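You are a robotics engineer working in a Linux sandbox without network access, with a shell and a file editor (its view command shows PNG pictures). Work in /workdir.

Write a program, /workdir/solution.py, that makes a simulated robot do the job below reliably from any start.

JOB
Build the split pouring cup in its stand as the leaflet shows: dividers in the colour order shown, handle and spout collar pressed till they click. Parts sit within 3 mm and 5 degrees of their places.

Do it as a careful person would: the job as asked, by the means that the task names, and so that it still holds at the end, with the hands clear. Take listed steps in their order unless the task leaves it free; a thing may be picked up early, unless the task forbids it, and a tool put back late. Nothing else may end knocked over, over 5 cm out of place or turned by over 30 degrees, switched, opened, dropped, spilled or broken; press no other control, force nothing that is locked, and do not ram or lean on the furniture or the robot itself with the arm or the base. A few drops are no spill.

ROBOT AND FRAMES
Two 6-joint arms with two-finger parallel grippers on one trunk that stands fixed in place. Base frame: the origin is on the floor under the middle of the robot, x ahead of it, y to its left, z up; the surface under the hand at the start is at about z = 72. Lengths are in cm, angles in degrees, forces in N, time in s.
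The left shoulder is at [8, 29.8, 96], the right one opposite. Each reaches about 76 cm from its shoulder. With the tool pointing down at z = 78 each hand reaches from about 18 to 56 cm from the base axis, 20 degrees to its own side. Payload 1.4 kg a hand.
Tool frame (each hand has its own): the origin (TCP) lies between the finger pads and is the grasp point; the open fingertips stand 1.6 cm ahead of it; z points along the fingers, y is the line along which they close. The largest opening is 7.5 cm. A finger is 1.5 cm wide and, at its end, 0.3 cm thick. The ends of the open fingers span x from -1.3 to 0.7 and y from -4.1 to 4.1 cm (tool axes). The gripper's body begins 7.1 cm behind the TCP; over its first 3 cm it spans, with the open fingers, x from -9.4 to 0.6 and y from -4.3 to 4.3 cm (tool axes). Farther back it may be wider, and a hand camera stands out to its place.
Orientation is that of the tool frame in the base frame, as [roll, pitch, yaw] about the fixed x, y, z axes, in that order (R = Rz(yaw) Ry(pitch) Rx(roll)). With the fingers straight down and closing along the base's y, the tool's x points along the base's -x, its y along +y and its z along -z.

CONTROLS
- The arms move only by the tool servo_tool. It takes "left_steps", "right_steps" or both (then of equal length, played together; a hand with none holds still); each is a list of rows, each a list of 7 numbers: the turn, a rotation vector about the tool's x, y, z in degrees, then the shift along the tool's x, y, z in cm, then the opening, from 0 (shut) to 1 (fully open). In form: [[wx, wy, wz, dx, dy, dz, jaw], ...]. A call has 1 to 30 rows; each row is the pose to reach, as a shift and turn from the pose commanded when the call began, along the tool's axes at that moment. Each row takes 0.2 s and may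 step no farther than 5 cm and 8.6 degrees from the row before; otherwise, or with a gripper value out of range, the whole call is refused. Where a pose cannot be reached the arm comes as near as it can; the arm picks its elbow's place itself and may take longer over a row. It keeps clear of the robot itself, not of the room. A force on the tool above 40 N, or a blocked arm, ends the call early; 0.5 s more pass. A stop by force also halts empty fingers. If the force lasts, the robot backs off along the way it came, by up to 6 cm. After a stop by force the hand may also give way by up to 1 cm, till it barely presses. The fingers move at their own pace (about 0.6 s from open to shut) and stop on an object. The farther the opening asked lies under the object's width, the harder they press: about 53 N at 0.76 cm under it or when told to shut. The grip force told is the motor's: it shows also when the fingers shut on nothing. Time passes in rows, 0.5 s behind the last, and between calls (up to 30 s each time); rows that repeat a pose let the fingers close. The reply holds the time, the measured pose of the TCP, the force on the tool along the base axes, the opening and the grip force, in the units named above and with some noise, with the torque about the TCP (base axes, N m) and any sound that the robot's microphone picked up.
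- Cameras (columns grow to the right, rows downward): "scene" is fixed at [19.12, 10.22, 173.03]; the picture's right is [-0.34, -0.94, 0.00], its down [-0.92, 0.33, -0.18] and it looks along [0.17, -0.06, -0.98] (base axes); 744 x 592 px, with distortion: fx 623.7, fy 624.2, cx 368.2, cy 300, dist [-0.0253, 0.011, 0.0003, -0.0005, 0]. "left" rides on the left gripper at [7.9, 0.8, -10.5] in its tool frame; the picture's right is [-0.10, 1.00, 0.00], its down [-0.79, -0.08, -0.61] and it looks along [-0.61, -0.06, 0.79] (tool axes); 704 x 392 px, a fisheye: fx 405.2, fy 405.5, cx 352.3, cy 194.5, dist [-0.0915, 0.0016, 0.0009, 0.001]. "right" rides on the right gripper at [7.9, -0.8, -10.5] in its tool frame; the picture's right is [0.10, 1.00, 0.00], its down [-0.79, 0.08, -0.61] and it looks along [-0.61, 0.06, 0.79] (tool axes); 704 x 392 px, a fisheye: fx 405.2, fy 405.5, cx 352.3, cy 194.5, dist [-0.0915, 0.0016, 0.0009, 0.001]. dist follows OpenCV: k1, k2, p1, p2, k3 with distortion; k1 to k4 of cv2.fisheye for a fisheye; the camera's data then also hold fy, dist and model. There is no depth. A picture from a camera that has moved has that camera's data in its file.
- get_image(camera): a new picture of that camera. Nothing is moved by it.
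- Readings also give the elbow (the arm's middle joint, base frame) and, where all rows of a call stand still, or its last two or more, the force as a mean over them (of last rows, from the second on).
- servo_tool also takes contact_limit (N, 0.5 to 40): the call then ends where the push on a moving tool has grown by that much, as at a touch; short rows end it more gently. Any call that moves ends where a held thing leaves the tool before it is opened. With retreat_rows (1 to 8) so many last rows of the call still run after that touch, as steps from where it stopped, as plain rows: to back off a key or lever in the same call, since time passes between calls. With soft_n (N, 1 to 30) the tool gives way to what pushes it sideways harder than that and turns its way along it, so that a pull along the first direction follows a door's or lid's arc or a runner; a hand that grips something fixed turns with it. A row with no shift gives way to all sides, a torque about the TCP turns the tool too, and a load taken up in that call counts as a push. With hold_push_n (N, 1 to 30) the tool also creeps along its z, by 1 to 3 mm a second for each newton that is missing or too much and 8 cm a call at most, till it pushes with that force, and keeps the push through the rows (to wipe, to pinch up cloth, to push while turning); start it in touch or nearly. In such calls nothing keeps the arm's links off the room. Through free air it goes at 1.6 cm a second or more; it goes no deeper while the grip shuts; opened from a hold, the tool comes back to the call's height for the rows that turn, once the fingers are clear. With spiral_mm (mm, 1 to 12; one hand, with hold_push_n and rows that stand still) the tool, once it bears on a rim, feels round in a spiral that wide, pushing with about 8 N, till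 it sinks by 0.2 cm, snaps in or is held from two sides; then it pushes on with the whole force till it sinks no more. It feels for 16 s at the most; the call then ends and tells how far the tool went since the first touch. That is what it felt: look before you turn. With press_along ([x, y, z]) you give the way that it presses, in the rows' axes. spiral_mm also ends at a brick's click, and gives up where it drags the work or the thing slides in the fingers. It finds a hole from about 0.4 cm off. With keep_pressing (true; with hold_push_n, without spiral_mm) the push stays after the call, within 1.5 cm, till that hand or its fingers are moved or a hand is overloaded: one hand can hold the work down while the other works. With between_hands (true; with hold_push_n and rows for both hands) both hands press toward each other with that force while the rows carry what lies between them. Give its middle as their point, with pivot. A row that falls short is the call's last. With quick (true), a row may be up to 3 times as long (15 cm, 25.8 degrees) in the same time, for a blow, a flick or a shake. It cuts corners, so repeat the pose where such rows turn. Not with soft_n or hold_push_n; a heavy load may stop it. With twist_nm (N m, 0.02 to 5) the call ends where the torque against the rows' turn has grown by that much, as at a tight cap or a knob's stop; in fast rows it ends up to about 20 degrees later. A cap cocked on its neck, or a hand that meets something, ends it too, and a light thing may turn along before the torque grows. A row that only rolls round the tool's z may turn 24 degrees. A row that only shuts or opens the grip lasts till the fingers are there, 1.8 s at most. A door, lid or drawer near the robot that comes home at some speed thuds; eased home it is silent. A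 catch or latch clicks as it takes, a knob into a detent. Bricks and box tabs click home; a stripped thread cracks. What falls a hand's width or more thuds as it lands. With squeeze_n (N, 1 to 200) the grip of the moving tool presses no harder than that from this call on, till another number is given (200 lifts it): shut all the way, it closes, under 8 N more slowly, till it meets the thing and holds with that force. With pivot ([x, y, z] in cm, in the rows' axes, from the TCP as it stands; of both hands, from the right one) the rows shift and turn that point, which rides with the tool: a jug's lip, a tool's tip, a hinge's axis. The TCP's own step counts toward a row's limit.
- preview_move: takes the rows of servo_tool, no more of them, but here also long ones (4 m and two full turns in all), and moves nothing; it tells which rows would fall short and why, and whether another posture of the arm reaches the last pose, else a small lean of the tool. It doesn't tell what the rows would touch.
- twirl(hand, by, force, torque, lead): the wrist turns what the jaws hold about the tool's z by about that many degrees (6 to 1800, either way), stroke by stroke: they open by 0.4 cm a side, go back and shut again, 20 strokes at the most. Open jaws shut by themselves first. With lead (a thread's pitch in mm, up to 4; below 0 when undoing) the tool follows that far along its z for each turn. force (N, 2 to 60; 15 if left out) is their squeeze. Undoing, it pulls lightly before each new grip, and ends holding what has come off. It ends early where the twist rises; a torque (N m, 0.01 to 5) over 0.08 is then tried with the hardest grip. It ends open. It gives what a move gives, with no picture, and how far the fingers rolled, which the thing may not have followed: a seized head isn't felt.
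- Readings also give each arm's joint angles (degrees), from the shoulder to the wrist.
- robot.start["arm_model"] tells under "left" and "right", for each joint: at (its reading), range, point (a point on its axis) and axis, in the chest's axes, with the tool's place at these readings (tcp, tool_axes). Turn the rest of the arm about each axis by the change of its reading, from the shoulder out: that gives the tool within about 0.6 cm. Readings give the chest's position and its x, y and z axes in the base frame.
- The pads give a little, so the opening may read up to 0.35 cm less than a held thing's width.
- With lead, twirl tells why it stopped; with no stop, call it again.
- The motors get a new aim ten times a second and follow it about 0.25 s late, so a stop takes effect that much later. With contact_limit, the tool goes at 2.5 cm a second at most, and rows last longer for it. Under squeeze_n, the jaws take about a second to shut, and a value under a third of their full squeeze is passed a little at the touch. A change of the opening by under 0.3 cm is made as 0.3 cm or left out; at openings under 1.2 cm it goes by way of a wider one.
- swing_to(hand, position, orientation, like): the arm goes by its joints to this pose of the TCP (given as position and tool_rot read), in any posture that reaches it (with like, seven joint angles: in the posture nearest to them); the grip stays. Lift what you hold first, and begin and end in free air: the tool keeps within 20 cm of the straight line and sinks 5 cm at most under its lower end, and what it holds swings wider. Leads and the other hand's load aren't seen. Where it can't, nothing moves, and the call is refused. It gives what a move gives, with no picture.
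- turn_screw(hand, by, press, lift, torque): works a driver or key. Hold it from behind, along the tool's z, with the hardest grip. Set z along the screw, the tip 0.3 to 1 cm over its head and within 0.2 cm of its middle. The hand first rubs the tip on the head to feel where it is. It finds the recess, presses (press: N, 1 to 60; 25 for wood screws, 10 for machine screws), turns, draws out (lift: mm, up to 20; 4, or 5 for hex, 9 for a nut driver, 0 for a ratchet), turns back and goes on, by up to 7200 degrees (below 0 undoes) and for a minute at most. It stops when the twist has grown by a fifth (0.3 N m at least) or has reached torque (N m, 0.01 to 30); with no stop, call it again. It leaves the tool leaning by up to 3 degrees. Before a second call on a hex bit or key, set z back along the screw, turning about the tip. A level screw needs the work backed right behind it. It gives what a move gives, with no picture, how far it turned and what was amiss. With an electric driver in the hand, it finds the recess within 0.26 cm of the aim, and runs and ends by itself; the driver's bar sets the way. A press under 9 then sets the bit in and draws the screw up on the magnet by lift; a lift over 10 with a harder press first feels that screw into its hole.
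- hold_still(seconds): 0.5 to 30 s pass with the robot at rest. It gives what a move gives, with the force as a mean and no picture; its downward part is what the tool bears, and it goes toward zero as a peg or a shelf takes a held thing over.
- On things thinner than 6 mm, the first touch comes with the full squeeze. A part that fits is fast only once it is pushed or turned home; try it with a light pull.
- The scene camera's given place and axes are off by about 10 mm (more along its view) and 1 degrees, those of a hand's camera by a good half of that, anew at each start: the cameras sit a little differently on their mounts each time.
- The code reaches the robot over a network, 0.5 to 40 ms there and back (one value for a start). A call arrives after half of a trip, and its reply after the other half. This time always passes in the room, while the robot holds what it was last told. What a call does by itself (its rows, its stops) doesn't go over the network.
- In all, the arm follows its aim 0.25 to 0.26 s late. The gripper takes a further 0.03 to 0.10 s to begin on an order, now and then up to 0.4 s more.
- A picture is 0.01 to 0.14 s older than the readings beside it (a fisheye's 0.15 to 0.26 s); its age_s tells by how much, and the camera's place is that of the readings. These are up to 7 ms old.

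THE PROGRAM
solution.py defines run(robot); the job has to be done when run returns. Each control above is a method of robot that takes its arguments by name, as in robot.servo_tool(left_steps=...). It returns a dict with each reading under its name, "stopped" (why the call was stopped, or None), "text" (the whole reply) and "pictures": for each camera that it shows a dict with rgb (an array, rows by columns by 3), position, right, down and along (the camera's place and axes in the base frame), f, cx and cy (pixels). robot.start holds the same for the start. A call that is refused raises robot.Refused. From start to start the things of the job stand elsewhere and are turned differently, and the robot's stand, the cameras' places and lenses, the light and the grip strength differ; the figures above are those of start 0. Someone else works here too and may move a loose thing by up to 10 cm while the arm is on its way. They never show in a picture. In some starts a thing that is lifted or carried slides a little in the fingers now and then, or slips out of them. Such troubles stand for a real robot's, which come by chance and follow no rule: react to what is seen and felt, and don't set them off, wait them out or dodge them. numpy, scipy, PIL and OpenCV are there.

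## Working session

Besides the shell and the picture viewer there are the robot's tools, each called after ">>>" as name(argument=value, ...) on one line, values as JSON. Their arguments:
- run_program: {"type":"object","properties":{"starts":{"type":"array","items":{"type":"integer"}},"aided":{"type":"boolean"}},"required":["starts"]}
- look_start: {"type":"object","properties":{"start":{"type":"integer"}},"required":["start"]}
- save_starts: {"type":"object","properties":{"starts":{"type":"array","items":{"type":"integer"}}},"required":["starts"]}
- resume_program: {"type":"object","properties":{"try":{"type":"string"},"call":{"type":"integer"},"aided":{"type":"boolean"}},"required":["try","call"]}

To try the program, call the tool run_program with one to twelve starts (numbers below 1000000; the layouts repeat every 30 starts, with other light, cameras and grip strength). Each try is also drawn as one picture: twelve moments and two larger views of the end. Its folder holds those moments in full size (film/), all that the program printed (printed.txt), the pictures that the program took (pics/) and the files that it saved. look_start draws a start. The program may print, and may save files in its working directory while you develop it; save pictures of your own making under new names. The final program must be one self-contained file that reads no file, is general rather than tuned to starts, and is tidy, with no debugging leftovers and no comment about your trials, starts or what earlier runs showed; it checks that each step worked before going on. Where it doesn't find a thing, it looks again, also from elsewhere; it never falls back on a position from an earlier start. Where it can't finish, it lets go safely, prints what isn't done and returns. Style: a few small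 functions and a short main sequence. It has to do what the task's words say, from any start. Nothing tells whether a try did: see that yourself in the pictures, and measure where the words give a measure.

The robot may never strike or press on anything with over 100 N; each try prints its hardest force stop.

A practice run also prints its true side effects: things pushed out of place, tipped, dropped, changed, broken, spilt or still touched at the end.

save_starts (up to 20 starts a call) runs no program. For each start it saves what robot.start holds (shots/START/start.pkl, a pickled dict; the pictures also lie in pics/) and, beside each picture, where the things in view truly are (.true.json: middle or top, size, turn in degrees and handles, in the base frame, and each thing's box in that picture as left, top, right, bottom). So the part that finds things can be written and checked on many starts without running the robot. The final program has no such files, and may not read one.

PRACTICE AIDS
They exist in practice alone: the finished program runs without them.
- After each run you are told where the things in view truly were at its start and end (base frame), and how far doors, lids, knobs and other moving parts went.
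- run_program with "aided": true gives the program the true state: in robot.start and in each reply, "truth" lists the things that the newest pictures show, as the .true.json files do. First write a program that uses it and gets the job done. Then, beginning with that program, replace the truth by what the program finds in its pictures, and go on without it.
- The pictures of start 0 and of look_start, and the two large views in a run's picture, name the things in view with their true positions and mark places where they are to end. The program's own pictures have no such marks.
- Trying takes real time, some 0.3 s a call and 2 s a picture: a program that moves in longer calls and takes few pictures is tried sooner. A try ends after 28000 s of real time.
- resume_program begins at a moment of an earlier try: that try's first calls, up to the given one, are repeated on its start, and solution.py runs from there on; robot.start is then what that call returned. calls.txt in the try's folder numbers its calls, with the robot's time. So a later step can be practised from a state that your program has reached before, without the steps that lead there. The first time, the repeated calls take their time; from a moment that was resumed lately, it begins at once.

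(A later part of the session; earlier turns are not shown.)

```bash
cd /workdir; cat src/g_*.py src/h_*.py
```

```text
# ---------------------------------------------------------------- grasps

class Grasp:
    """A grasp on a top edge: the tool's pose on the part, and its pose before the closing fingers swing the part in line."""

    def __init__(self, point, yaw, lean, depth, thickness, opening, swing=0, cost=0):
        T = turned(2, yaw) @ turned(1, 180 - lean)
        tips = apply(T, [(0.67, 0, 1.6), (-0.29, 0, 1.6)])
        T[:3, 3] = (0, 0, -depth - tips[:, 2].min()) - tips.mean(0) * (0.5, 0.5, 0)
        self.T, self.take = pose(point) @ T, pose(point, (0, 0, swing)) @ T
        self.thickness, self.opening = thickness, min(opening + abs(swing) / 20, OPENING)
        self.cost = cost + abs(lean - 10) / 8 + abs(swing) / 3


def grasps(points, yaw, depth, thickness, opening, swings=(0,), cost=0, leans=range(-36, 77, 4)):
    return [Grasp(point, yaw + flip, lean, depth, thickness, opening, swing, cost)
            for point, flip, lean, swing in itertools.product(points, (0, 180), leans, swings)]


STEEP = range(40, 77, 5)
COLLAR_ENDS = grasps([(x, 0.4, 2.3) for x in (-6.13, 6.13)], 90, 1.1, 0.23, 1.4)
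COLLAR_FRONT = grasps([(x, -2.82, 2.3) for x in (-3, -1, 1, 3)], 0, 1.1, 0.23, 1.2, cost=1)
COLLAR_WINGS = [grasp for side in (-1, 1) for grasp in grasps(
    [(3 * side, 5.05, 2.62)], -35 * side, 0.7, 0.25, 1.4, (0, -20, 20), 14, np.arange(44, 57, 1.5))]
GRASPS = {
    'body': grasps([(x, 0, 8.5) for x in (-5.87, 5.87)], 90, 2.3, 0.25, 1.7)
    + grasps([(x, y, 8.5) for x in (-5.87, 5.87) for y in (-0.8, 0.8)], 90, 1.3, 0.25, 1.6, (0, -15, 15), 2, STEEP)
    + grasps([(x, 0, 8.5) for x in (-3, 0, 3)], 0, 1.8, 5.4, OPENING, cost=1)
    + grasps([(x, 0, 8.5) for x in (-3.5, 3.5)], 0, 1.3, 5.4, OPENING, (-15, 15), 2, STEEP),
    'collar': COLLAR_ENDS + COLLAR_FRONT + COLLAR_WINGS,
    'handle': grasps([(0, -2.2, 3.5)], 90, 1.1, 1.6, 2.8),
    **dict.fromkeys(TINTS, grasps([(0, 0, 9.9)], 90, 1.8, 0.3, 1.4, leans=range(-36, 77, 2))
                    + grasps([(0, 0, 9.9)], 0, 1.4, 2.6, 3.8, cost=8, leans=range(-36, 77, 2))),
}
LIFTS = {'body': 4.5, 'collar': 4.5, 'handle': 4.5, **dict.fromkeys(TINTS, 4.5)}
BACK_OFF = 4.0


def approach(places, grips, lift):
    """Tool poses at the grasp, backed off from it, and with the part lifted."""
    tools = places @ grips
    return np.stack([tools, tools @ raised(-BACK_OFF), raised(lift) @ tools], -3)


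def room(bench, arm, name, place, grips, opening, lift):
    """For each grip, by how much the arm has room to take or leave the part at this place."""
    links = chain(arm.base, arm.solve(approach(place, grips, lift)).reshape(-1, 6))
    obstacles = bench.things(name) + FURNITURE + [(SHAPES[name], place)]
    obstacles += bench.other(arm).bulk() if bench.other(arm).held else []
    parts = [(HAND, links[-1]), (FOREARM_SHAPE, links[2]), (WRIST_SHAPE, links[3])]
    spare = np.minimum(clearance([(fingers(opening), links[-1])], obstacles, 1.0) - 0.1, clearance(parts, obstacles, 2.0) - 0.6)
    return spare.reshape(-1, 3).min(1)


def stages(bench, name):
    """Free places on the table, turned every way."""
    level = TABLE - SHAPES[name].corners[:, 2].min() * (name not in LEVELS)
    cells = pose([(x, y, level) for x in np.arange(30, 80, 2.5) for y in np.arange(-20, 50, 2.5)])
    places = (cells[:, None] @ turned(2, np.arange(0, 360, 15))).reshape(-1, 4, 4)
    corners = apply(inv(bench.ground) @ places, SHAPES[name].corners)[..., :2]
    places = places[((corners > GROUND[0]) & (corners < GROUND[1])).all((1, 2))]
    return places[clearance([(SHAPES[name], places)], bench.things(name), 3.0) > 2]


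def plan(bench, name, goal, lift):
    """The arm and the grasp to take the part with, and where to set it down on the way if it needs another grasp."""
    places = np.array([bench.place(name), goal, *(stages(bench, name) if name in LEVELS else [])])
    lifts = np.r_[LIFTS[name], lift, np.full(len(places) - 2, LIFTS[name])]
    choice = GRASPS[name]
    grips = [np.array([g.take for g in choice])] + [np.array([g.T for g in choice])] * len(places)
    openings = np.array([g.opening for g in choice])
    ease = np.array([[slack(arm.solve(approach(*stop))).min(1) for arm in bench.arms] for stop in zip(places, grips, lifts)])
    costs = np.where(ease > 2, (14 - ease).clip(0) / 2 + [g.cost / 2 + 5 for g in choice], np.inf)
    flat, checked = costs.reshape(len(places), -1), set()
    while True:
        togo = [np.where(np.arange(len(places)) == 1, 0, np.inf)]  # with at most 0, 1, 2, 3 more grasps
        for _ in range(3):
            togo.append(np.minimum(togo[-1], (flat + (flat + togo[-1][:, None])[1:].min(0)).min(1)))
        if togo[-1][0] == np.inf:
            raise Trouble(f'no grasp brings the {name} to its place')
        route = [(0, None)]
        while route[-1][0] != 1:
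            total = (flat[route[-1][0]] + flat + togo[-1 - len(route)][:, None])[1:]
            stop, option = np.unravel_index(total.argmin(), total.shape)
            route.append((stop + 1, option))
        unchecked = {stop for stop, _ in route} - checked
        if not unchecked:
            stop, option = route[1]
            return bench.arms[option // len(choice)], choice[option % len(choice)], places[stop] if stop > 1 else None
        checked |= unchecked
        for stop, side, opening in itertools.product(unchecked, (0, 1), set(openings)):
            some = np.flatnonzero((costs[stop, side] < np.inf) & (openings == opening))
            if len(some):
                spare = room(bench, bench.arms[side], name, places[stop], grips[stop][some], opening, lifts[stop])
                costs[stop, side, some] += np.where(spare > 0, 6 * (0.4 - spare).clip(0), np.inf)


def handiest(bench, arm, name, choice):
    """The best of these grasps to take hold of the part where it sits, or None."""
    place, grips = bench.place(name), np.array([grasp.T for grasp in choice])
    ease = slack(arm.solve(approach(place, grips, 0))).min(1)
    usable = (ease > 2) & (room(bench, arm, name, place, grips, choice[0].opening, 0) > 0)
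    costs = (14 - ease).clip(0) / 2 + [grasp.cost + abs(grasp.T[0, 3]) for grasp in choice]
    return choice[np.where(usable, costs, np.inf).argmin()] if usable.any() else None
# ---------------------------------------------------------------- handling

HOOK = [  # a corner of the collar: how far it stands out in x and y, how high; the collar's tilts about x and y
    (0.55, 0.55, 1.3, 6, 5), (0.55, 0.55, 0.2, 6, 5), (0.55, -0.35, 0.2, 6, 5), (0.55, -0.3, 0.25, 3, 5),
    (0.55, -0.1, 0.15, 0, 5), (-0.5, 0, 0.15, 0, 5), (-0.5, 0, 0.15, 0, 2.5), (-0.4, 0, 0.15, 0, 0), (0, 0, -0.3, 0, 0)]
NUDGES = (0, 0, 0), (0, 0, 0), (0.15, 0.04, 0), (-0.15, 0.04, 0)  # for the tries at a seat


def root(bench, name):
    """The thing on the table that the part is, or sits in."""
    parent = bench.seats[name][0]
    return root(bench, parent) if parent else name


def check_place(bench, name):
    """Looks whether a thing still stands where it stood, and finds it anew if not."""
    T = bench.place(name)
    if not any(bench.sight(bench.glance(SHAPES[name], T, (20, 45)), name, 0.5, 2) for _ in range(2)):
        find_again(bench, name)


def find_again(bench, name):
    T, shape = bench.place(name), bench.ensemble(name)
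    size = shape.radius + 8
    bench.unseen = [(Shape([box(-size, size, -size, size, 0, shape.corners[:, 2].max())], step=20), T)]
    del bench.seats[name]
    find(bench, name, [bench.glance(PATCH, T) for _ in range(2)], T[:3, 3], 16)
    bench.unseen, bench.refound = [], name


def aim(bench, arm, name):
    """From just before the grasp, finds the part in the hand's own picture."""
    picture, (parent, seat) = bench.look(arm), bench.seats[name]
    least = 0.3 if bench.refound == root(bench, name) or name == 'collar' else 0.48
    if parent is None or name in LEVELS:
        return bench.sight(picture, name, 0.4, 2, least)
    found = bench.compare(picture, name, parent, seat, spread(0.12, (1, 2, 0.2) if name in TINTS else (2.5, 1.5, 1.5)), least)
    if found:
        bench.put(name, seat @ moved(found[0]), parent)
    return found


def reach_in(arm, T):
    """Brings the open fingers in to the pose T, a little at a time. Tells whether nothing stood in their way."""
    arm.settle(T @ raised(-BACK_OFF), 0.15)
    for stop in T @ raised(np.linspace(-BACK_OFF, 0, 5)[1:]):
        arm.coax(stop, pace=0.6)
        if norm((arm.tool - stop)[:3, 3]) > 0.75:
            return False
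    return True


def seize(bench, arm, name, grasp):
    """Closes the fingers on the part."""
    arm.grasp = grasp
    arm.set_jaw(grasp.opening)
    bench.make_room(arm, arm.solve(approach(bench.place(name), grasp.take, LIFTS[name])))
    bench.travel(arm, arm.solve(bench.place(name) @ grasp.take @ raised(-BACK_OFF)))
    if not aim(bench, arm, name):
        find_again(bench, root(bench, name))
        raise Trouble(f'the {name} was not where it had been')
    T = bench.place(name) @ grasp.take
    if reach_in(arm, T):
        arm.set_jaw(0, squeeze_n=20 if grasp.thickness > 2 else 200)
        if not arm.empty and arm.width < grasp.thickness + 0.3:
            arm.held, arm.grip, arm.origin = name, grasp.T, bench.seats[name]
            return
        arm.set_jaw(max(grasp.opening, min(arm.width + 0.8, OPENING)))
    arm.line(T @ raised(-BACK_OFF), 0.8, free=False)
    raise Trouble(f'the fingers did not get the {name}')


def pick(bench, arm, name, grasp):
    seize(bench, arm, name, grasp)
    del bench.seats[name]
    arm.line(raised(LIFTS[name]) @ arm.tool, free=False)
    bench.check_hold(arm)


def release(bench, arm, T, parent=None):
    """Lets go of the part, which is taken to stay at the pose T on its parent, and backs off."""
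    arm.line(arm.tool, free=False)
    bench.put(arm.held, T, parent)
    arm.held = None
    arm.set_jaw(arm.grasp.opening)
    arm.line(arm.tool @ raised(-BACK_OFF), free=False)


def set_down(bench, arm, place):
    """Stands the held part on the table."""
    bench.make_room(arm, arm.solve(approach(place, arm.grip, LIFTS[arm.held])))
    bench.travel(arm, arm.solve(raised(LIFTS[arm.held]) @ place @ arm.grip))
    bench.check_hold(arm)
    arm.settle(raised(1.2) @ place @ arm.grip, 0.2)
    arm.line(raised(-0.7) @ place @ arm.grip, 0.6, free=False)
    T = arm.tool @ inv(arm.grip)
    release(bench, arm, pose((*T[:2, 3], place[2, 3]), (0, 0, yaw_of(T))))


def miss(bench, arm, target, seat):
    """The twist by which the held part is off its seat."""
    return twist_of(inv(bench.place(target) @ seat) @ arm.tool @ inv(arm.grip))


def hook(arm, home, first):
    """Offsets from the collar's seat that hang a corner over the rim, then bring down its short side and its long one."""
    def offsets(corner):
        return np.array([pose(corner * (6 + x, 2.7 + y, 0) + (0, 0, z), (-roll * corner[1], pitch * corner[0], 0))
                         @ pose(-corner * (6, 2.7, 0)) for x, y, z, roll, pitch in HOOK])

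    ways = [offsets(np.array((-1 if arm.grip[0, 3] > 0 else 1, side, 0))) for side in (first, -first)]
    return max(ways, key=lambda way: min(slack(arm.solve(home @ way @ arm.grip)).min(), 4))


def insert(bench, arm, target, seat):
    """Lines the held part up over its seat, as the other hand sees it, and lowers it in."""
    def goal(height, back=0.0):
        return bench.place(target) @ pose((0, -back * (arm.held in ('body', 'handle')), 0)) @ raised(height) @ seat @ arm.grip

    entry = ENTRIES[arm.held]
    bench.make_room(arm, arm.solve(goal(np.array([0, entry / 2, entry]))))
    bench.travel(arm, arm.solve(goal(entry + 3.5, 1.2)))
    for attempt in range(4):
        arm.settle(goal(entry + 0.8 + (arm.held == 'collar'), 1.2), 0.2, inv(arm.grip)[:3, 3])
        bench.check_hold(arm)
        busy = arm.bulk(arm.solve(goal(0)))
        bench.observe(arm, target, busy, 2)
        print('  seen', miss(bench, arm, target, seat))
        if arm.held == 'collar':
            way = hook(arm, bench.place(target) @ seat, 1 if attempt % 2 else -1)
        else:
            arm.settle(goal(entry + 0.5, 0.24), 0.07, inv(arm.grip)[:3, 3])
            bench.observe(arm, target, busy, 0)
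            print('  seen', miss(bench, arm, target, seat))
            way = raised(np.r_[entry + 0.3, entry - 0.4, np.linspace(entry - 1.2, -0.3, 2 + int(entry / 1.7))])
        home = bench.place(target) @ seat @ pose(NUDGES[attempt])
        arm.settle(home @ way[0] @ arm.grip, 0.07, inv(arm.grip)[:3, 3])
        for offset in way[1:]:
            arm.coax(home @ offset @ arm.grip, inv(arm.grip)[:3, 3])
            print('  down', twist_of(offset), miss(bench, arm, target, seat))
            if miss(bench, arm, target, seat)[2] > max(offset[2, 3], 0) + (0.55 if arm.held == 'collar' else 0.8):
                break
        if miss(bench, arm, target, seat)[2] < 0.45:
            return
        arm.line(raised(0.8) @ arm.tool, 0.6, free=False)
        arm.line(goal(entry + 1.2), free=False)
    raise Trouble(f'the {arm.held} does not go into the {target}')


def press(arms, way, points):
    """The hands press at these points, harder and harder, until it clicks or their fingers begin to give."""
    stances = [(arm, arm.joints, arm.width, arm.bearing(arm.joints, way, point)) for arm, point in zip(arms, points)]
    force, done = 0, any(arm.clicked for arm in arms)
    while not done and force < 36 / len(arms):
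        force += 3 / len(arms)
        for arm, joints, width, newton in stances:
            done |= bool(arm.follow(np.array([arm.joints] * 3), free=False, extra=force * newton + 0.1 * (joints - arm.joints)))
            done |= arm.clicked or arm.width > width + 0.05
            print('  press', arm.side, force, twist_of(inv(arm.forward(joints)) @ arm.tool), arm.width, arm.clicked)
    for share, (arm, joints, _, newton) in itertools.product((0.6, 0.3, 0), stances):
        arm.follow(joints[None], free=False, extra=share * force * newton)
    return any(arm.clicked for arm in arms)


def click_handle(bench, arm):
    place = bench.place('body') @ HANDLE_SEAT
    return press([arm], place[:3, :3] @ (0, 0.15, -1), [apply(place, (0, 0, 0.8))])


def click_collar(bench, arm):
    """Presses through the collar's middle. If one end is too weak a hold, the other hand takes the far end or the front."""
    place, down, helper = bench.place('body') @ COLLAR_SEAT, np.array((0, 0, -1)), bench.other(arm)
    if press([arm], down, [place[:3, 3]]):
        return True
    bench.put('collar', COLLAR_SEAT, 'body')
    grasp = handiest(bench, helper, 'collar', [g for g in COLLAR_ENDS if g.T[0, 3] * arm.grip[0, 3] < 0])
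    if grasp is None:
        release(bench, arm, COLLAR_SEAT, 'body')
        grasp = handiest(bench, helper, 'collar', COLLAR_FRONT)
    if grasp is None:
        return False
    helper.clicked = False
    seize(bench, helper, 'collar', grasp)
    hands = [hand for hand in bench.arms if hand.held]
    return press(hands, down, [apply(place, hand.grip[:3, 3] * 0.8 * (len(hands) > 1)) for hand in hands])


def seated(bench, eye, name, target, seat):
    """Looks whether the part sits in its place, and notes where it sits if not."""
    for count in (1, 2):
        found = bench.measure(eye, name, target, seat, spread(0.3, 2), count)
        print('  result', name, twist_of(inv(seat) @ found))
        if (abs(twist_of(inv(seat) @ found)) < (0.45, 0.7, 0.45, 5, 5, 5)).all():
            return True
    bench.put(name, found, target)
    return False


def assemble(bench, arm, target, seat):
    """Fits the held part to its seat and lets go. Tells whether it is home."""
    name, arm.clicked = arm.held, False
    insert(bench, arm, target, seat)
    click = {'handle': click_handle, 'collar': click_collar}.get(name)
    clicked = click and click(bench, arm)
    for hand in bench.arms:
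        if hand.held:
            release(bench, hand, seat, target)
    return clicked if click else seated(bench, bench.other(arm), name, target, seat)


def fetch(bench, name, goal):
    """Picks the part up. Gives the arm that holds it, or None if it was set down again for another grasp."""
    check_place(bench, root(bench, name))
    arm, grasp, stage = plan(bench, name, goal, ENTRIES[name] + 3.5)
    print('plan', name, arm.side, twist_of(grasp.take), stage is not None and twist_of(stage))
    pick(bench, arm, name, grasp)
    return arm if stage is None else set_down(bench, arm, stage)


def put_aside(bench, arm):
    """Stands the held part on the nearest free place that the arm reaches."""
    places = stages(bench, arm.held)
    places = places[slack(arm.solve(approach(places, arm.grip, LIFTS[arm.held]))).min(1) > 4]
    for place in places[np.argsort(norm(twist_of(inv(arm.tool) @ places @ arm.grip) / np.repeat((1, 6), 3), axis=1))]:
        if room(bench, arm, arm.held, place, arm.grip[None], arm.grasp.opening, LIFTS[arm.held])[0] > 0.2:
            return set_down(bench, arm, place)
    raise Trouble(f'there is no place to set the {arm.held} down')


def find_dropped(bench, arm, target, seat):
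    """Looks for a part that has slipped out: in a seat under the hand, else on the table."""
    name, T, arm.held = arm.held, arm.tool @ inv(arm.grip), None
    bench.put(name, T)
    arm.set_jaw(arm.grasp.opening)
    arm.line(arm.tool @ raised(-BACK_OFF), free=False)
    for parent, place in ((target, seat), arm.origin):
        if parent and norm((bench.place(parent) @ place - T)[:2, 3]) < 2:
            with contextlib.suppress(Trouble):
                bench.put(name, place, parent)
                return bench.put(name, bench.measure(arm, name, parent, place, spread(0.4, 3), 2), parent)
    if name not in LEVELS:
        raise Trouble(f'the {name} has fallen where the fingers cannot take it')
    bench.put(name, pose((*T[:2, 3], TABLE)))
    find_again(bench, name)


def recover(bench, target, seat):
    """After a mishap: finds a part that has slipped out, or else makes sure of the target."""
    for arm in bench.arms:
        if arm.held and arm.empty:
            find_dropped(bench, arm, target, seat)
        elif arm.held:
            arm.line(raised(2) @ arm.tool, free=False)
            check_place(bench, root(bench, target))
            if arm.held in LEVELS:
                put_aside(bench, arm)


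def install(bench, name, target, seat):
    """Brings a part to its seat, by way of the table if it needs another grasp."""
    for _ in range(10):
        try:
            holding = [arm for arm in bench.arms if arm.held]
            arm = holding[0] if holding else fetch(bench, name, bench.place(target) @ seat)
            if arm and assemble(bench, arm, target, seat):
                return
        except Trouble as trouble:
            print('TROUBLE', trouble)
            recover(bench, target, seat)
    raise Trouble(f'the {name} could not be brought to its place')


def withdraw(bench):
    """Sets down whatever is still held and takes the hands away."""
    for arm in sorted(bench.arms, key=lambda arm: not arm.held):
        with contextlib.suppress(Trouble):
            if arm.held:
                put_aside(bench, arm)
            bench.travel(arm, REST)


def run(robot):
    bench, fitted = Bench(robot), []
    try:
        dividers = [(colour, 'body', groove) for colour, groove in zip(survey(bench), GROOVES)]
        for name, target, seat in [('body', 'stand', BODY_SEAT), *dividers,
                                   ('handle', 'body', HANDLE_SEAT), ('collar', 'body', COLLAR_SEAT)]:
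            install(bench, name, target, seat)
            fitted.append(name)
    except (Trouble, robot.Refused) as trouble:
        print(f'Not fitted: {", ".join(name for name in ENTRIES if name not in fitted)} ({trouble}).')
    withdraw(bench)
```

```bash
cd /workdir; cp -r src src_v6; for s in 136 140 141 144 147; do echo "=== $s"; grep -n -B6 -A2 TROUBLE runs/047_start$s/log.txt | cut -c1-200; done | head -300
```

```text
=== 136
23-leaflet 0 0.68 [0.75 0.74 0.79 0.75 0.88] 1.053713008761406
24-== checkpoint body call 16 664 s
25-   f000 <19> l body 297 0.73 [ 0.18 -0.7   0.49 -0.36  0.2   0.26]
26-plan body left [ -3.57   0.     8.21   0.   128.     0.  ] [ 52.5  25.   72.    0.    0.  -45. ]
27-   f001 <23> l body 192 0.77 [ 0.32  0.32 -0.06 -0.2  -0.21  0.11]
28-   f002 <31> l body 199 0.88 [-0.03 -0.22  0.15 -0.52 -0.38 -1.47]
29:TROUBLE the left arm was held up
30-== checkpoint trouble call 33 721 s
31-   f003 <37> r stand 278 0.59 [-0.37  0.08  0.02  0.35  0.84 -0.19]
--
244-  press left 12.0 [ 0.29  0.08  0.07 -0.91  0.71  0.47] 0.23 False
245-  press left 15.0 [ 0.41  0.11  0.13 -1.33  0.84  1.01] 0.25 False
246-  press left 18.0 [ 0.52  0.18  0.13 -2.4   1.39  1.95] 0.25 False
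247-  press left 21.0 [ 0.66  0.24  0.12 -3.78  2.09  2.75] 0.23 False
248-  press left 24.0 [ 0.96  0.16  0.21 -5.65  3.36  4.21] 0.3 False
249-   f109 <630> r collar 194 0.55 [-0.   -0.17  0.01  0.4   0.53 -0.09]
250:TROUBLE the fingers did not get the collar
251-== checkpoint trouble call 640 1743 s
252-   f110 <643> r stand 129 0.46 [ 0.22  0.12 -0.09 -0.26 -0.36  0.13]
=== 140
93-   f048 <243> r body 238 0.72 [-0.22  0.18  0.23 -1.   -0.24  0.55]
94-   f049 <243> r blue 60 0.79 [-0.63 -0.99  0.28 -0.96  0.37  0.14]
95-  seen [-0.88 -0.83  8.92  0.05  0.27  0.1 ]
96-   f050 <249> r body 208 0.64 [-0.87 -0.69  0.11 -0.84 -0.13 -0.38]
97-   f051 <249> r blue 60 0.69 [ 0.09  0.09  0.23 -0.14 -0.2   0.05]
98-  seen [-0.01  0.1   8.71 -0.08 -0.15  0.05]
99:TROUBLE the left arm does not get to its place
100-== checkpoint trouble call 254 1009 s
101-   f052 <257> r stand 115 0.46 [ 0.07  0.33  0.06 -0.06  0.42 -0.28]
--
260-  press left 12.0 [ 0.18 -0.12  0.16  0.19  0.11  0.  ] 1.5 False
261-   <663> heard: snap
262-  press left 15.0 [ 0.32 -0.14  0.3   0.08  0.31  0.01] 1.5 True
263-== checkpoint collar call 669 1718 s
264-   f132 <674> r collar 194 0.40 [-0.4  -1.18  0.42 -0.    0.18  0.99]
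265-plan collar left [  6.13   0.42   2.88 123.13 123.13  -8.61] [  60.   25.   72.   -0.   -0. -180.]
266:TROUBLE there is no clear way for the right arm
267-== checkpoint trouble call 675 1745 s
268-   <677> left hand out of reach, approached as far as the arm can: row 13 (row 13: the arm would meet the other arm; short by 0.9 cm and 1.0 degrees)
269-   <677> the left upper arm leant on something, up to 4 N
270-   <679> left hand out of reach, approached as far as the arm can: row 1 (row 1: the arm would meet the other arm; short by 0.7 cm and 2.0 degrees)
271-   <681> left hand out of reach, approached as far as the arm can: row 1 (row 1: the arm would meet the other arm; short by 0.9 cm and 2.0 degrees)
272-   <683> left hand out of reach, approached as far as the arm can: row 1 (row 1: the arm would meet the other arm; short by 0.8 cm and 2.0 degrees)
273:TROUBLE the left camera finds no place to look from
274-== checkpoint trouble call 684 1757 s
275-   <685> left hand out of reach, approached as far as the arm can: row 1 (row 1: the arm would meet the other arm; short by 0.7 cm and 1.0 degrees)
276-   <685> the left upper arm leant on something, up to 4 N
277-   f133 <688> l collar 350 0.56 [ 0.9   0.25 -0.52  0.17  0.17  0.11]
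278-plan collar left [  6.13   0.42   2.88 123.13 123.13  -8.61] [  60.   25.   72.   -0.   -0. -180.]
279-   <690> right hand out of reach, approached as far as the arm can: row 1 (row 1: the arm would meet the other arm; short by 1.8 cm and 0.0 degrees)
280:TROUBLE the right arm was held up
281-== checkpoint trouble call 691 1773 s
282-   <692> left hand out of reach, approached as far as the arm can: row 5 (row 5: the arm would meet the other arm; short by 0.7 cm and 4.0 degrees)
=== 141
36-   f001 <30> l body 202 0.76 [-0.    0.32 -0.17  0.28  0.   -0.41]
37-   f002 <45> l body 181 0.78 [-0.18  0.16  0.13  0.92  0.25 -0.17]
38-   f003 <48> l body 163 0.70 [-0.03 -0.04  0.01  0.03  0.2   0.24]
39-   f004 <55> r body 172 0.65 [ 1.2  -0.9  -0.05 -0.6   0.9   0.4 ]
40-plan body right [  3.39   0.     8.39 171.19   0.   -55.62] False
41-   f005 <59> r body 207 0.77 [-0.03  0.12  0.17 -0.5   1.1  -0.37]
42:TROUBLE the fingers did not get the body
43-== checkpoint trouble call 67 755 s
44-   f006 <70> r body 348 0.81 [-0.06  0.19 -0.23 -0.39  0.5  -0.06]
--
66-   f020 <145> l stand 139 0.45 [-0.82 -0.22  0.36 -0.43 -1.21 -0.85]
67-   f021 <145> l body 180 0.77 [-0.95  0.3   0.59  1.17  8.34  1.31]
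68-  result body [-1.35  0.06  0.82  0.6   8.64  1.28]
69-   f022 <148> r stand 162 0.47 [ 1.66 -0.46 -1.07  0.57 -0.09  0.66]
70-plan body right [   5.87   -0.18    7.93 -116.4   116.4    20.53] False
71-   f023 <154> r body 278 0.79 [-0.58 -0.27  0.1  -0.32 -0.71 -0.37]
72:TROUBLE the fingers did not get the body
73-== checkpoint trouble call 171 936 s
74-   f024 <174> r stand 257 0.69 [ 0.1  -0.25  0.03  0.42 -0.11 -0.08]
75-plan body right [   5.87   -0.18    7.93 -116.4   116.4    20.53] False
76-   f025 <178> r body 165 0.46 [-0.07  0.02  0.15  0.34  2.56 -0.96]
77-stand 0 2 [[48.0, 23.0], [43.0, 22.0]] 1
78-stand 1 2 [[48.0, 23.0], [43.0, 22.0], [9.0, -11.0]] 2
79-stand 2 3 [[107.0, 56.0], [95.0, 59.0], [17.0, -29.0]] 3
80-found stand [  52.62  -12.81   71.82   -0.     -0.   -136.3 ]
81:TROUBLE the body was not where it had been
82-== checkpoint trouble call 184 985 s
83-   f026 <186> l stand 126 0.46 [-0.6   0.38  0.26 -0.04 -0.22  0.15]
--
143-plan yellow left [ -0.    -0.53   9.67 -98.86  98.86  44.01] False
144-   f059 <344> l holder 31 0.64 [-0.03  0.04 -0.11  0.03 -0.19  0.54]
145-holder 0 2 [[90.0, 24.0], [-2.0, -1.0], [-4.0, -4.0]] 1
146-holder 1 2 [[90.0, 24.0], [-2.0, -1.0], [-4.0, -4.0], [15.0, -12.0]] 2
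147-holder 2 3 [[144.0, 42.0], [-10.0, -24.0], [-42.0, -19.0], [9.0, -28.0]] 3
148-found holder [  43.63    2.03   71.98   -0.     -0.   -136.69]
149:TROUBLE the yellow was not where it had been
150-== checkpoint trouble call 352 1287 s
151-   f060 <355> r holder 203 0.75 [ 0.1  -0.56  0.31 -0.41  0.51 -0.04]
--
178-plan purple left [ -0.    -0.53   9.67 -98.86  98.86  44.01] False
179-   f074 <432> l holder 26 0.55 [-0.28 -0.18 -0.11 -0.25 -0.12  0.49]
180-holder 0 2 [[84.0, -2.0]] 1
181-holder 1 2 [[84.0, -2.0], [-15.0, 9.0]] 2
182-holder 2 3 [[123.0, -22.0], [-34.0, 9.0]] 3
183-found holder [  43.58    1.8    71.95   -0.     -0.   -136.5 ]
184:TROUBLE the purple was not where it had been
185-== checkpoint trouble call 441 1475 s
186-   f075 <444> l holder 199 0.77 [ 0.12 -0.07 -0.22  0.03 -0.72 -0.18]
=== 144
22-   f000 <20> l body 289 0.76 [ 0.04 -0.52  0.28 -0.58 -0.38 -0.36]
23-plan body left [ -3.57   0.     8.21   0.   128.     0.  ] [ 62.5  10.   72.    0.    0.  -45. ]
24-   f001 <24> l body 92 0.40 [-0.66 -0.97 -0.22 -0.29 -0.29  0.66]
25-body 0 2 [[189.0, 138.0], [10.0, 22.0]] 1
26-body 1 2 [[189.0, 138.0], [10.0, 22.0], [-93.0, -76.0]] 2
27-found body [ 70.12  14.19  71.85   0.     0.   -25.25]
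28:TROUBLE the body was not where it had been
29-== checkpoint trouble call 30 631 s
30-   f002 <33> l body 325 0.78 [-0.05 -0.23  0.27 -0.14 -0.26 -0.16]
31-plan body left [ -3.44   0.     8.36   0.   140.     0.  ] [ 62.5  10.   72.    0.    0.  -45. ]
32:TROUBLE there is no clear way for the right arm
33-== checkpoint trouble call 34 661 s
34-   f003 <38> l body 250 0.65 [-0.16 -0.02 -0.16 -0.71 -0.33  0.63]
35-plan body left [ -3.44   0.     8.36   0.   140.     0.  ] [ 62.5  10.   72.    0.    0.  -45. ]
36:TROUBLE there is no clear way for the right arm
37-== checkpoint trouble call 39 691 s
38-   f004 <43> l body 314 0.73 [ 0.3  -0.03 -0.06 -0.41 -0.34 -0.33]
=== 147
24-leaflet 2 0.69 [1.16 1.23 0.55 0.52 0.81] 0.9712360128760338
25-leaflet 3 0.54 [1.75 1.81 1.16 1.26 1.49] 1.85397557169199
26-== checkpoint body call 16 649 s
27-   f000 <18> r body 283 0.74 [-0.12 -1.1   0.49  0.   -0.72  1.05]
28-plan body left [  4.08   0.16   8.67 152.5   20.08 -79.38] [  65.   10.   72.   -0.   -0. -150.]
29-   f001 <22> l body 156 0.69 [ 0.4   1.28 -0.65 -0.34 -0.06 -0.75]
30:TROUBLE the fingers did not get the body
31-== checkpoint trouble call 41 706 s
32-   f002 <44> l body 348 0.82 [-0.63 -0.6   0.03 -0.56  0.01  4.79]
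33-plan body left [  3.65   0.     8.08 155.88   0.   -90.  ] [  65.   10.   72.   -0.   -0. -150.]
34-   f003 <48> l body 161 0.65 [ 0.26 -0.05 -0.06 -0.1   0.02  0.53]
35-   f004 <64> l body 46 0.73 [-0.56 -0.08  0.77 -0.61  1.02 -0.01]
36:TROUBLE the left arm was held up
37-== checkpoint trouble call 68 754 s
38-   f005 <71> r stand 247 0.57 [-0.51  0.17  0.32 -0.77  0.09  0.54]
```

```bash
cd /workdir; cat dev/env.py; cat dev/t_trace.py; cat dev/mf.py; ls dev
```

```text
import sys,glob,pickle,json,time,os
for _f in sorted(glob.glob('/workdir/src/*.py')): exec(compile(open(_f).read(),_f,'exec'))
np.set_printoptions(precision=2,suppress=True,linewidth=170)
def load(s): return pickle.load(open(f'/workdir/shots/{s}/start.pkl','rb'))
def true(s):
    t={}
    for c in ['scene','left','right']:
        for th in json.load(open(f'/workdir/shots/{s}/pics/000_{c}.true.json'))['things']: t[th['name']]=th
    return t
def truthT(th): return pose(th['centre'],[0,0,th['yaw']])
def zoom(p,bx,k,gam=1):
    x0,y0,x1,y1=bx; M=np.array([[k,0,-k*x0],[0,k,-k*y0]],float)
    im=cv2.warpAffine(np.uint8(p.rgb[...,::-1]),M,(int((x1-x0)*k),int((y1-y0)*k)),flags=cv2.INTER_CUBIC)
    return np.ascontiguousarray((255*(im/255.)**gam).astype(np.uint8))
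def overlay(p,items,size=(630,480),bx=None,gam=.7,dots=True,text=None,grid=False,m=12):
    if bx is None:
        uv=np.vstack([p.project(apply(T,sh.points)) for sh,T in items]); bx=np.r_[np.clip(uv.min(0)-m,0,p.size-30),np.clip(uv.max(0)+m,30,p.size)]
    bx=np.array(bx,float); k=min(size[0]/(bx[2]-bx[0]),size[1]/(bx[3]-bx[1])); im=zoom(p,bx,k,gam)
    for j,(sh,T) in enumerate(items):
        i=p.visible(sh,T,items[:j]+items[j+1:])
        if len(i)<1 or not dots: continue
        uv,n=p.outline(sh,T,i); off,w=p.edges(uv,n,2,p.likeness(sh.tint),p.sides(sh,T,i)); g=(w*np.exp(-.5*(off/.8)**2)).max(1)
        for a,nn,ww in zip(uv,n,g):
            a=(a-bx[:2])*k; tt=nn[::-1]*[1,-1]; col=(0,255,0) if ww>.25 else (0,0,255)
            cv2.line(im,tuple(np.round((a-tt*2)*16).astype(int)),tuple(np.round((a+tt*2)*16).astype(int)),col,1,cv2.LINE_AA,4)
    if grid:
        for x in range(int(bx[0]//20+1)*20,int(bx[2]),20): cv2.line(im,(int((x-bx[0])*k),0),(int((x-bx[0])*k),6),(0,255,255),1); cv2.putText(im,str(x),(int((x-bx[0])*k)-12,18),0,.4,(0,255,255),1)
        for y in range(int(bx[1]//20+1)*20,int(bx[3]),20): cv2.line(im,(0,int((y-bx[1])*k)),(6,int((y-bx[1])*k)),(0,255,255),1); cv2.putText(im,str(y),(8,int((y-bx[1])*k)+4),0,.4,(0,255,255),1)
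    if text: cv2.putText(im,text,(3,im.shape[0]-5),0,.5,(0,255,255),1)
    return im
def tile(ims,out='/workdir/v/a.png',cols=3):
    h=max(i.shape[0] for i in ims);w=max(i.shape[1] for i in ims)
    ims=[cv2.copyMakeBorder(i,0,h-i.shape[0]+2,0,w-i.shape[1]+2,0) for i in ims]
    while len(ims)%cols: ims.append(ims[0]*0)
    cv2.imwrite(out,np.vstack([np.hstack(ims[i:i+cols]) for i in range(0,len(ims),cols)]))
def bundle(make,par,free,views,tint=None,reaches=(6,5,4,3,3,2,2),sd=.25,step=.3,verbose=True,pcov=None):
    """views: list of [picture,T] or [picture,T,blockers]; fits the free dimensions and every pose"""
    par=dict(par)
    for R in reaches:
        sh=Shape(make(**par),tint,step); dP=[]
        def attach(sh):
            S=sh.solids; out=[]
            A=np.array([s[a] for s in S for a in range(len(s)) for b in range(a)]);B=np.array([s[b] for s in S for a in range(len(s)) for b in range(a)])
            L=norm(B-A,axis=1)+1e-9; D=(B-A)/L[:,None]; t=((sh.points[:,None]-A)*D).sum(2); d=norm(sh.points[:,None]-A-t[...,None]*D,axis=2)+(t<0)+(t>L)+(1-abs(sh.ways@D.T))
            j=d.argmin(1); return j,(t[np.arange(len(j)),j]/L[j])[:,None]
        j,t=attach(sh)
        for f in free:
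            S=make(**{**par,f:par[f]+.01}); A=np.array([s[a] for s in S for a in range(len(s)) for b in range(a)]);B=np.array([s[b] for s in S for a in range(len(s)) for b in range(a)])
            dP.append(A[j]+(B[j]-A[j])*t-sh.points)
        nv=len(views); rows=[];O=[];W=[]
        for k,v in enumerate(views):
            p,T=v[:2]; bl=v[2] if len(v)>2 else (); i=p.visible(sh,T,bl); uv,n=p.outline(sh,T,i); Jp,off,w=linearise(p,sh,T,bl,R)
            Jm=np.zeros((len(Jp),len(free)+6*nv)); Jm[:,len(free)+6*k:][:,:6]=Jp
            if len(i)>=4:
                for a,d in enumerate(dP): Jm[:,a]=((p.project(apply(T,sh.points[i]+d[i]))-uv)*n).sum(1)/.01
            rows.append(Jm);O.append(off);W.append(w)
        Jm=np.vstack(rows);off=np.vstack(O);w=np.vstack(W); x=np.zeros(Jm.shape[1]); P=np.diag([1/sd**2]*len(free)+[3,3,3,.5,.5,.5]*nv)
        b0=np.zeros(len(x))
        for k,(m,c) in (pcov or {}).items():
            o=len(free)+6*k; P[o:o+6,o:o+6]=inv(c); b0[o:o+6]=inv(c)@twist_of(inv(views[k][1])@m)
        for wd in np.array([.5,.45,.4,.35,.3,.3,.3,.3])*R+.1:
            pull=w*np.exp(-.5*((off-(Jm@x)[:,None])/wd)**2); sh_=pull/(pull.sum(1,keepdims=True)+.3)/wd**2
            H=Jm.T@(Jm*sh_.sum(1)[:,None])+P; x=np.linalg.solve(H,Jm.T@(sh_*off).sum(1)+b0)
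        for a,f in enumerate(free): par[f]+=x[a]
        for k,v in enumerate(views): v[1]=v[1]@moved(x[len(free)+6*k:][:6])
    s=np.sqrt(np.diag(inv(H)))
    if verbose: print(' '.join('%s=%.2f(%.2f)'%(f,par[f],s[j]) for j,f in enumerate(free)),'score',pull.max(1).mean().round(3))
    return par
OFF={'body':('split cup body',[0,.65,-4.25]),'collar':('spout collar',[0,-1.6,-1.4]),'stand':('cup stand',[0,0,-1.9]),'holder':('divider holder',[0,0,-4.1]),'leaflet':('split cup leaflet',[0,-9.6,-13.3])}
def offline(s):
    t=true(s); b=Bench.__new__(Bench); b.arms=[]; b.seats={};b.tracks={};b.history=[];b.furniture=list(FURNITURE);b.unseen=[];b.refound=None;b.random=np.random.default_rng(0)
    for side in ('left','right'):
        a=Arm.__new__(Arm); a.side=side; a.base=np.array([6,30 if side=='left' else -30,96]); a.offsets=np.zeros(6); a.held=None; a.width=1.; a.reading=REST*1.; a.mount=MOUNTS[side]; b.arms.append(a)
        a.picture=Picture(load(s)['pictures'][side],a); a.picture.blockers=[(fingers(1.),inv(a.mount)),(PALM,inv(a.mount))]
    for n,(k,o) in OFF.items():
        if k in t: b.put(n,truthT(t[k])@pose(o))
    if 'stand' not in b.seats: b.put('stand',pose((65.5,12,72.2),(0,0,-90)))
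    if 'leaflet' not in b.seats: b.put('leaflet',b.place('stand')@pose((0,9,0)))
    for c,T in zip(('teal','blue','red','yellow','purple','handle'),SLOTS+[POST]): b.put(c,T,'holder')
    mark_out(b); return b
ORDER=('blue','yellow','purple','teal','red')
import os,sys,re
os.chdir('/tmp'); exec(open('/workdir/dev/sim.py').read())
import builtins; print=builtins.print
def rows(run,a,b):
    out=[]
    for l in open('/workdir/runs/%s/trace.txt'%run):
        k=int(l.split()[0])
        if a<=k<=b:
            v=[np.array(x.replace(',',' ').split(),float) for x in re.findall(r'\[([^\]]*)\]',l)[:3]]
            out.append((k,l.split()[1],frame(v[0],Rotation.from_euler('xyz',v[1],degrees=True).as_matrix()),v[2]))
    return out
if __name__=='__main__':
    run,ck,a,b,name=sys.argv[1:6]
    B=restore(None,'/workdir/runs/%s/%s'%(run,ck))
    for k,s,T,F in rows(run,int(a),int(b)):
        arm=B.arms[s=='r']; q=inverse(arm.base,T)+arm.offsets; tool=arm.forward(q); rel=inv(B.place(name))@tool
        print(k,s,q,twist_of(rel),'tip',apply(rel,(0.2,0,1.6)),'clear',clearance([(fingers(1.7),tool[None])],[(SHAPES[name],B.place(name))]),F)
    for arm in B.arms: print(arm.offsets,arm.sag,arm.friction)
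import sys,glob,cv2,numpy as np
d=sys.argv[1]; ims=[]
for k in sys.argv[2:]:
    im=cv2.imread(glob.glob('/workdir/runs/%s/f%03d_*.jpg'%(d,int(k)))[0]); im=cv2.copyMakeBorder(im,0,482-im.shape[0],0,632-im.shape[1],0); cv2.putText(im,k,(3,15),0,.5,(0,255,255),1); ims.append(im)
while len(ims)%3: ims.append(ims[0]*0)
cv2.imwrite('/workdir/v/a.png',np.vstack([np.hstack(ims[i:i+3]) for i in range(0,len(ims),3)]))
__pycache__
build.py
cam.py
crop.py
env.py
final.py
fit.py
kin.py
lib0.py
logs.py
m_body.py
m_body2.py
m_c.py
m_collar.py
m_d.py
m_err.py
m_fing.py
m_fing2.py
m_gauge.py
m_gauge2.py
m_h.py
m_h2.py
m_hold.py
m_k.py
m_leaf.py
m_leaf2.py
m_stand.py
mf.py
mont.py
old.py
s_insert.py
sheet.py
show.py
sim.py
surv.py
t1.py
t2.py
t3.py
t4.py
t5.py
t_f2.py
t_find.py
t_g.py
t_ik.py
t_plan.py
t_plan2.py
t_plan3.py
t_press.py
t_rep.py
t_route.py
t_s2.py
t_search.py
t_tab.py
t_trace.py
t_two.py
t_why.py
t_why2.py
t_why3.py
tab.py
v_c.py
v_d.py
v_h.py
v_s.py
v_s2.py
x_hook.py
```

```bash
cd /workdir; sed -n 44,110p runs/047_start141/log.txt | cut -c1-170; echo; sed -n 275,300p runs/047_start140/log.txt | cut -c1-170; python dev/t_trace.py 047_start141 ck67_trouble.pkl 56 67 body
```

```text
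   f006 <70> r body 348 0.81 [-0.06  0.19 -0.23 -0.39  0.5  -0.06]
plan body right [  3.39   0.     8.39 171.19   0.   -55.62] False
   f007 <74> r body 210 0.78 [-0.   -0.31  0.21 -0.37  0.71  0.24]
   f008 <93> r body 180 0.75 [-0.19 -0.02  0.13 -0.14  0.81 -0.37]
== checkpoint body_picked call 93 791 s
   f009 <99> r body 187 0.78 [ 0.01 -0.01  0.   -0.07  0.03  0.02]
   f010 <102> l stand 143 0.59 [-0.15  1.6   0.09  0.85 -0.18 -1.01]
   f011 <102> l body 237 0.75 [-0.65 -0.27 -0.4  -0.97 -0.15  0.36]
   f012 <105> l stand 107 0.46 [-0.1   0.02  0.66 -0.13 -0.32  0.02]
   f013 <105> l body 153 0.84 [-0.72 -0.36 -0.35  0.03 -0.39  0.25]
  seen [-0.6  -1.65  1.79 -0.34 -0.35  0.57]
   f014 <112> l stand 158 0.56 [-0.86  1.13  0.36 -0.16 -0.18 -1.08]
   f015 <112> l body 178 0.75 [-0.01 -0.24 -0.11  0.5  -0.35 -0.01]
  seen [-0.   -0.46  1.86  0.25 -0.15  0.02]
  down [0.   0.   1.05 0.   0.   0.  ] [-0.3   0.14  1.29  0.22  0.55  0.01]
  down [0.   0.   0.25 0.   0.   0.  ] [-0.78  0.11  0.99  0.29  1.36  0.23]
  down [-0.  -0.  -0.3  0.   0.   0. ] [-0.68  0.11  0.29  0.2   1.46  0.29]
   f016 <138> l stand 133 0.53 [-1.17  0.97 -0.1   0.6   0.8  -0.84]
   f017 <138> l body 259 0.81 [-1.19 -0.    1.05 -0.39  6.69  0.56]
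  result body [-1.06  0.05  0.92 -0.3   6.35  0.4 ]
   f018 <142> l stand 94 0.52 [ 0.51  0.1   0.64  0.3  -0.64  0.38]
   f019 <142> l body 288 0.80 [-1.56  0.08  0.77 -0.32  7.33  0.49]
   f020 <145> l stand 139 0.45 [-0.82 -0.22  0.36 -0.43 -1.21 -0.85]
   f021 <145> l body 180 0.77 [-0.95  0.3   0.59  1.17  8.34  1.31]
  result body [-1.35  0.06  0.82  0.6   8.64  1.28]
   f022 <148> r stand 162 0.47 [ 1.66 -0.46 -1.07  0.57 -0.09  0.66]
plan body right [   5.87   -0.18    7.93 -116.4   116.4    20.53] False
   f023 <154> r body 278 0.79 [-0.58 -0.27  0.1  -0.32 -0.71 -0.37]
TROUBLE the fingers did not get the body
== checkpoint trouble call 171 936 s
   f024 <174> r stand 257 0.69 [ 0.1  -0.25  0.03  0.42 -0.11 -0.08]
plan body right [   5.87   -0.18    7.93 -116.4   116.4    20.53] False
   f025 <178> r body 165 0.46 [-0.07  0.02  0.15  0.34  2.56 -0.96]
stand 0 2 [[48.0, 23.0], [43.0, 22.0]] 1
stand 1 2 [[48.0, 23.0], [43.0, 22.0], [9.0, -11.0]] 2
stand 2 3 [[107.0, 56.0], [95.0, 59.0], [17.0, -29.0]] 3
found stand [  52.62  -12.81   71.82   -0.     -0.   -136.3 ]
TROUBLE the body was not where it had been
== checkpoint trouble call 184 985 s
   f026 <186> l stand 126 0.46 [-0.6   0.38  0.26 -0.04 -0.22  0.15]
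plan body right [   5.87   -0.18    7.93 -116.4   116.4    20.53] False
   f027 <190> r body 160 0.46 [ 0.83 -0.46  0.08  0.51  2.98 -3.78]
   f028 <203> r body 278 0.83 [-0.09  0.66 -0.94  0.04  0.47  0.37]
== checkpoint body_picked call 203 1019 s
   f029 <207> r body 271 0.81 [ 0.04  0.02 -0.04  0.04 -0.32 -0.08]
   f030 <209> l stand 73 0.29 [ 0.38  0.14  0.33  0.09 -1.14 -0.01]
   f031 <209> l body 245 0.77 [-0.46  0.57 -0.1  -0.46  0.24 -0.09]
   f032 <212> l stand 148 0.55 [-0.17  0.01 -0.1  -0.1  -0.2  -0.61]
   f033 <212> l body 191 0.72 [-0.55  0.56 -0.04  0.6  -0.31  0.06]
  seen [-0.31 -0.71  2.05  0.36 -0.62  0.15]
   f034 <220> l stand 158 0.57 [-0.31  0.66  0.21  0.12 -0.36 -0.72]
   f035 <220> l body 195 0.74 [ 0.08 -0.11 -0.08 -0.11 -0.48  0.28]
  seen [ 0.11 -0.41  1.87 -0.03 -0.41  0.24]
  down [0.   0.   1.05 0.   0.   0.  ] [-0.3   0.13  1.14  0.19  0.62 -0.01]
  down [0.   0.   0.25 0.   0.   0.  ] [-0.48  0.08  0.8   0.2   1.    0.01]
  down [-0.  -0.  -0.3  0.   0.   0. ] [-0.5   0.12  0.73  0.21  1.1  -0.05]
   f036 <240> r body 272 0.81 [-0.03  0.04  0.02  0.05  0.23 -0.42]
   f037 <243> l stand 147 0.71 [-0.1   0.9   0.29  0.38 -1.22 -0.48]
   f038 <243> l body 284 0.78 [ 0.03  0.12 -0.03 -0.47  0.34  0.59]
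   f039 <245> l stand 112 0.58 [-0.24 -0.27 -0.13 -0.27 -0.37  0.11]
   f040 <245> l body 207 0.78 [ 0.06 -0.    0.02  0.39 -0.63  0.16]
  seen [ 0.02 -1.01  2.47  0.01  0.24 -0.02]
   f041 <251> l stand 117 0.64 [-0.3   0.72  0.17  0.3  -0.53 -0.48]
   f042 <251> l body 219 0.77 [-0.05 -0.06 -0.05 -0.05 -0.25  0.02]
  seen [-0.01 -0.28  1.87  0.05 -0.02  0.07]
  down [0.   0.   1.05 0.   0.   0.  ] [-0.04  0.05  1.05 -0.06  0.07 -0.1 ]
  down [0.   0.   0.25 0.   0.   0.  ] [-0.02  0.09  0.36 -0.06  0.07 -0.1 ]

   <685> left hand out of reach, approached as far as the arm can: row 1 (row 1: the arm would meet the other arm; short by 0.7 cm and 1.0 degrees)
   <685> the left upper arm leant on something, up to 4 N
   f133 <688> l collar 350 0.56 [ 0.9   0.25 -0.52  0.17  0.17  0.11]
plan collar left [  6.13   0.42   2.88 123.13 123.13  -8.61] [  60.   25.   72.   -0.   -0. -180.]
   <690> right hand out of reach, approached as far as the arm can: row 1 (row 1: the arm would meet the other arm; short by 1.8 cm and 0.0 degrees)
TROUBLE the right arm was held up
== checkpoint trouble call 691 1773 s
   <692> left hand out of reach, approached as far as the arm can: row 5 (row 5: the arm would meet the other arm; short by 0.7 cm and 4.0 degrees)
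   f134 <695> l collar 378 0.53 [-0.35  0.13  0.15 -0.48  0.94  0.02]
plan collar left [  6.13   0.42   2.88 123.13 123.13  -8.61] [  60.   25.   72.   -0.   -0. -180.]
   f135 <700> l collar 404 0.64 [ 0.16  0.21  0.1  -0.27 -0.37 -0.35]
   f136 <716> l collar 355 0.69 [ 0.03 -0.07 -0.08  0.13  0.08  0.04]
   f137 <718> l collar 309 0.60 [-0.01 -0.   -0.01  0.06  0.04  0.01]
   f138 <727> l collar 347 0.54 [-0.21 -0.2  -0.22  0.03  0.29  0.15]
plan collar left [   6.13    0.06    2.91 -109.16  109.16   31.3 ] False
   f139 <732> l collar 289 0.57 [ 0.24 -0.23  0.25 -0.29 -0.42  0.01]
   f140 <744> l collar 254 0.58 [ 0.23  0.09 -0.09 -0.4  -2.9   0.12]
== checkpoint collar_picked call 744 1852 s
   f141 <749> l collar 229 0.52 [ 0.01 -0.   -0.05 -0.06 -0.54  0.01]
   f142 <751> r body 101 0.52 [-0.73 -0.99 -0.38 -1.    0.11  0.57]
   f143 <751> r collar 142 0.38 [ 0.02  0.16 -0.34  0.04 -0.29  0.71]
   f144 <754> r body 96 0.60 [-0.09  0.21  0.54 -0.72  0.18 -0.54]
   f145 <754> r collar 174 0.53 [ 0.09  0.25 -0.27  0.34 -0.02 -0.18]
  seen [-0.1   0.15  2.18 -0.15 -0.54  0.59]
  down [-0.59 -0.59  1.    6.   -5.    0.  ] [-0.59 -0.6   0.95  5.87 -4.94 -0.02]
  down [-0.59  0.31  1.    6.   -5.    0.  ] [-0.81  0.07  0.87  5.67 -4.99  0.23]
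56 r [10.09 57.41 35.24 64.09 15.13 33.35] [ 10.29  20.75  19.47 170.11  25.22 -41.86] tip [ 9.74 20.62 17.96] clear [5.] [-1.6 -0.2 -0.6]
57 l [ -0.5  -10.79  95.11  64.55   0.52   0.46] [   7.61  -33.25   35.44 -160.88   42.5    44.89] tip [  7.03 -32.93  33.97] clear [5.] [ 1.9 -0.7  2.8]
58 r [34.53 51.94 67.98 24.95 -2.77 -3.58] [   5.81   -0.15   11.04 -171.46   -0.54   54.43] tip [ 5.05 -0.14  9.62] clear [0.74] [4.  3.  0.5]
60 r [34.22 51.38 68.22 24.94 -2.57 -3.8 ] [  5.79   0.08  11.44 171.34  -0.16 -54.9 ] tip [ 5.02  0.08 10.02] clear [1.01] [ 0.3  1.1 -0.5]
61 r [34.53 53.28 66.09 24.5  -2.93 -3.77] [   4.98   -0.19   10.97 -170.97   -0.15   55.93] tip [ 4.2  -0.19  9.56] clear [1.07] [-4.1 -2.7  0.1]
62 r [34.2  53.15 66.57 24.22 -2.61 -3.75] [  5.07   0.06  10.85 171.05  -0.15 -55.8 ] tip [4.29 0.06 9.44] clear [0.99] [4.5 3.2 0.3]
63 r [34.48 54.67 65.17 24.55 -3.06 -3.75] [   4.85   -0.11   10.16 -171.03   -0.05   55.13] tip [ 4.08 -0.1   8.75] clear [0.75] [-3.9 -2.3  0.9]
64 r [34.24 55.36 64.31 23.78 -2.58 -3.51] [  4.28  -0.03  10.14 170.81   0.25 -56.53] tip [ 3.49 -0.03  8.73] clear [1.05] [-5.6 -3.9 -0.2]
65 r [34.26 55.28 65.39 24.29 -2.71 -3.77] [   5.01    0.02    9.47 -171.54    0.11   54.3 ] tip [4.25 0.03 8.05] clear [0.41] [ 3.3  2.7 -1. ]
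66 r [34.24 55.25 63.47 24.23 -2.52 -3.49] [  4.01  -0.07  10.68 170.48   0.3  -57.25] tip [ 3.21 -0.08  9.28] clear [1.12] [1.8 2.5 0.2]
67 r [34.52 50.61 69.62 24.73 -2.76 -3.98] [  6.26  -0.13  11.38 171.59  -0.06 -54.33] tip [ 5.5  -0.13  9.95] clear [0.9] [4.3 2.2 0.3]
[-0.91 -0.46 -0.16 -3.19  0.86 -1.21] [-0.02 -0.   -0.26 -0.12  0.42  0.  ] [0.29 0.61 0.41 0.53 0.56 0.38]
[-0.35  0.5  -0.15  1.34 -1.53  0.48] [-0.   -0.22  0.12  0.11 -0.03 -0.05] [0.2  0.75 0.57 0.58 0.26 0.3 ]
```

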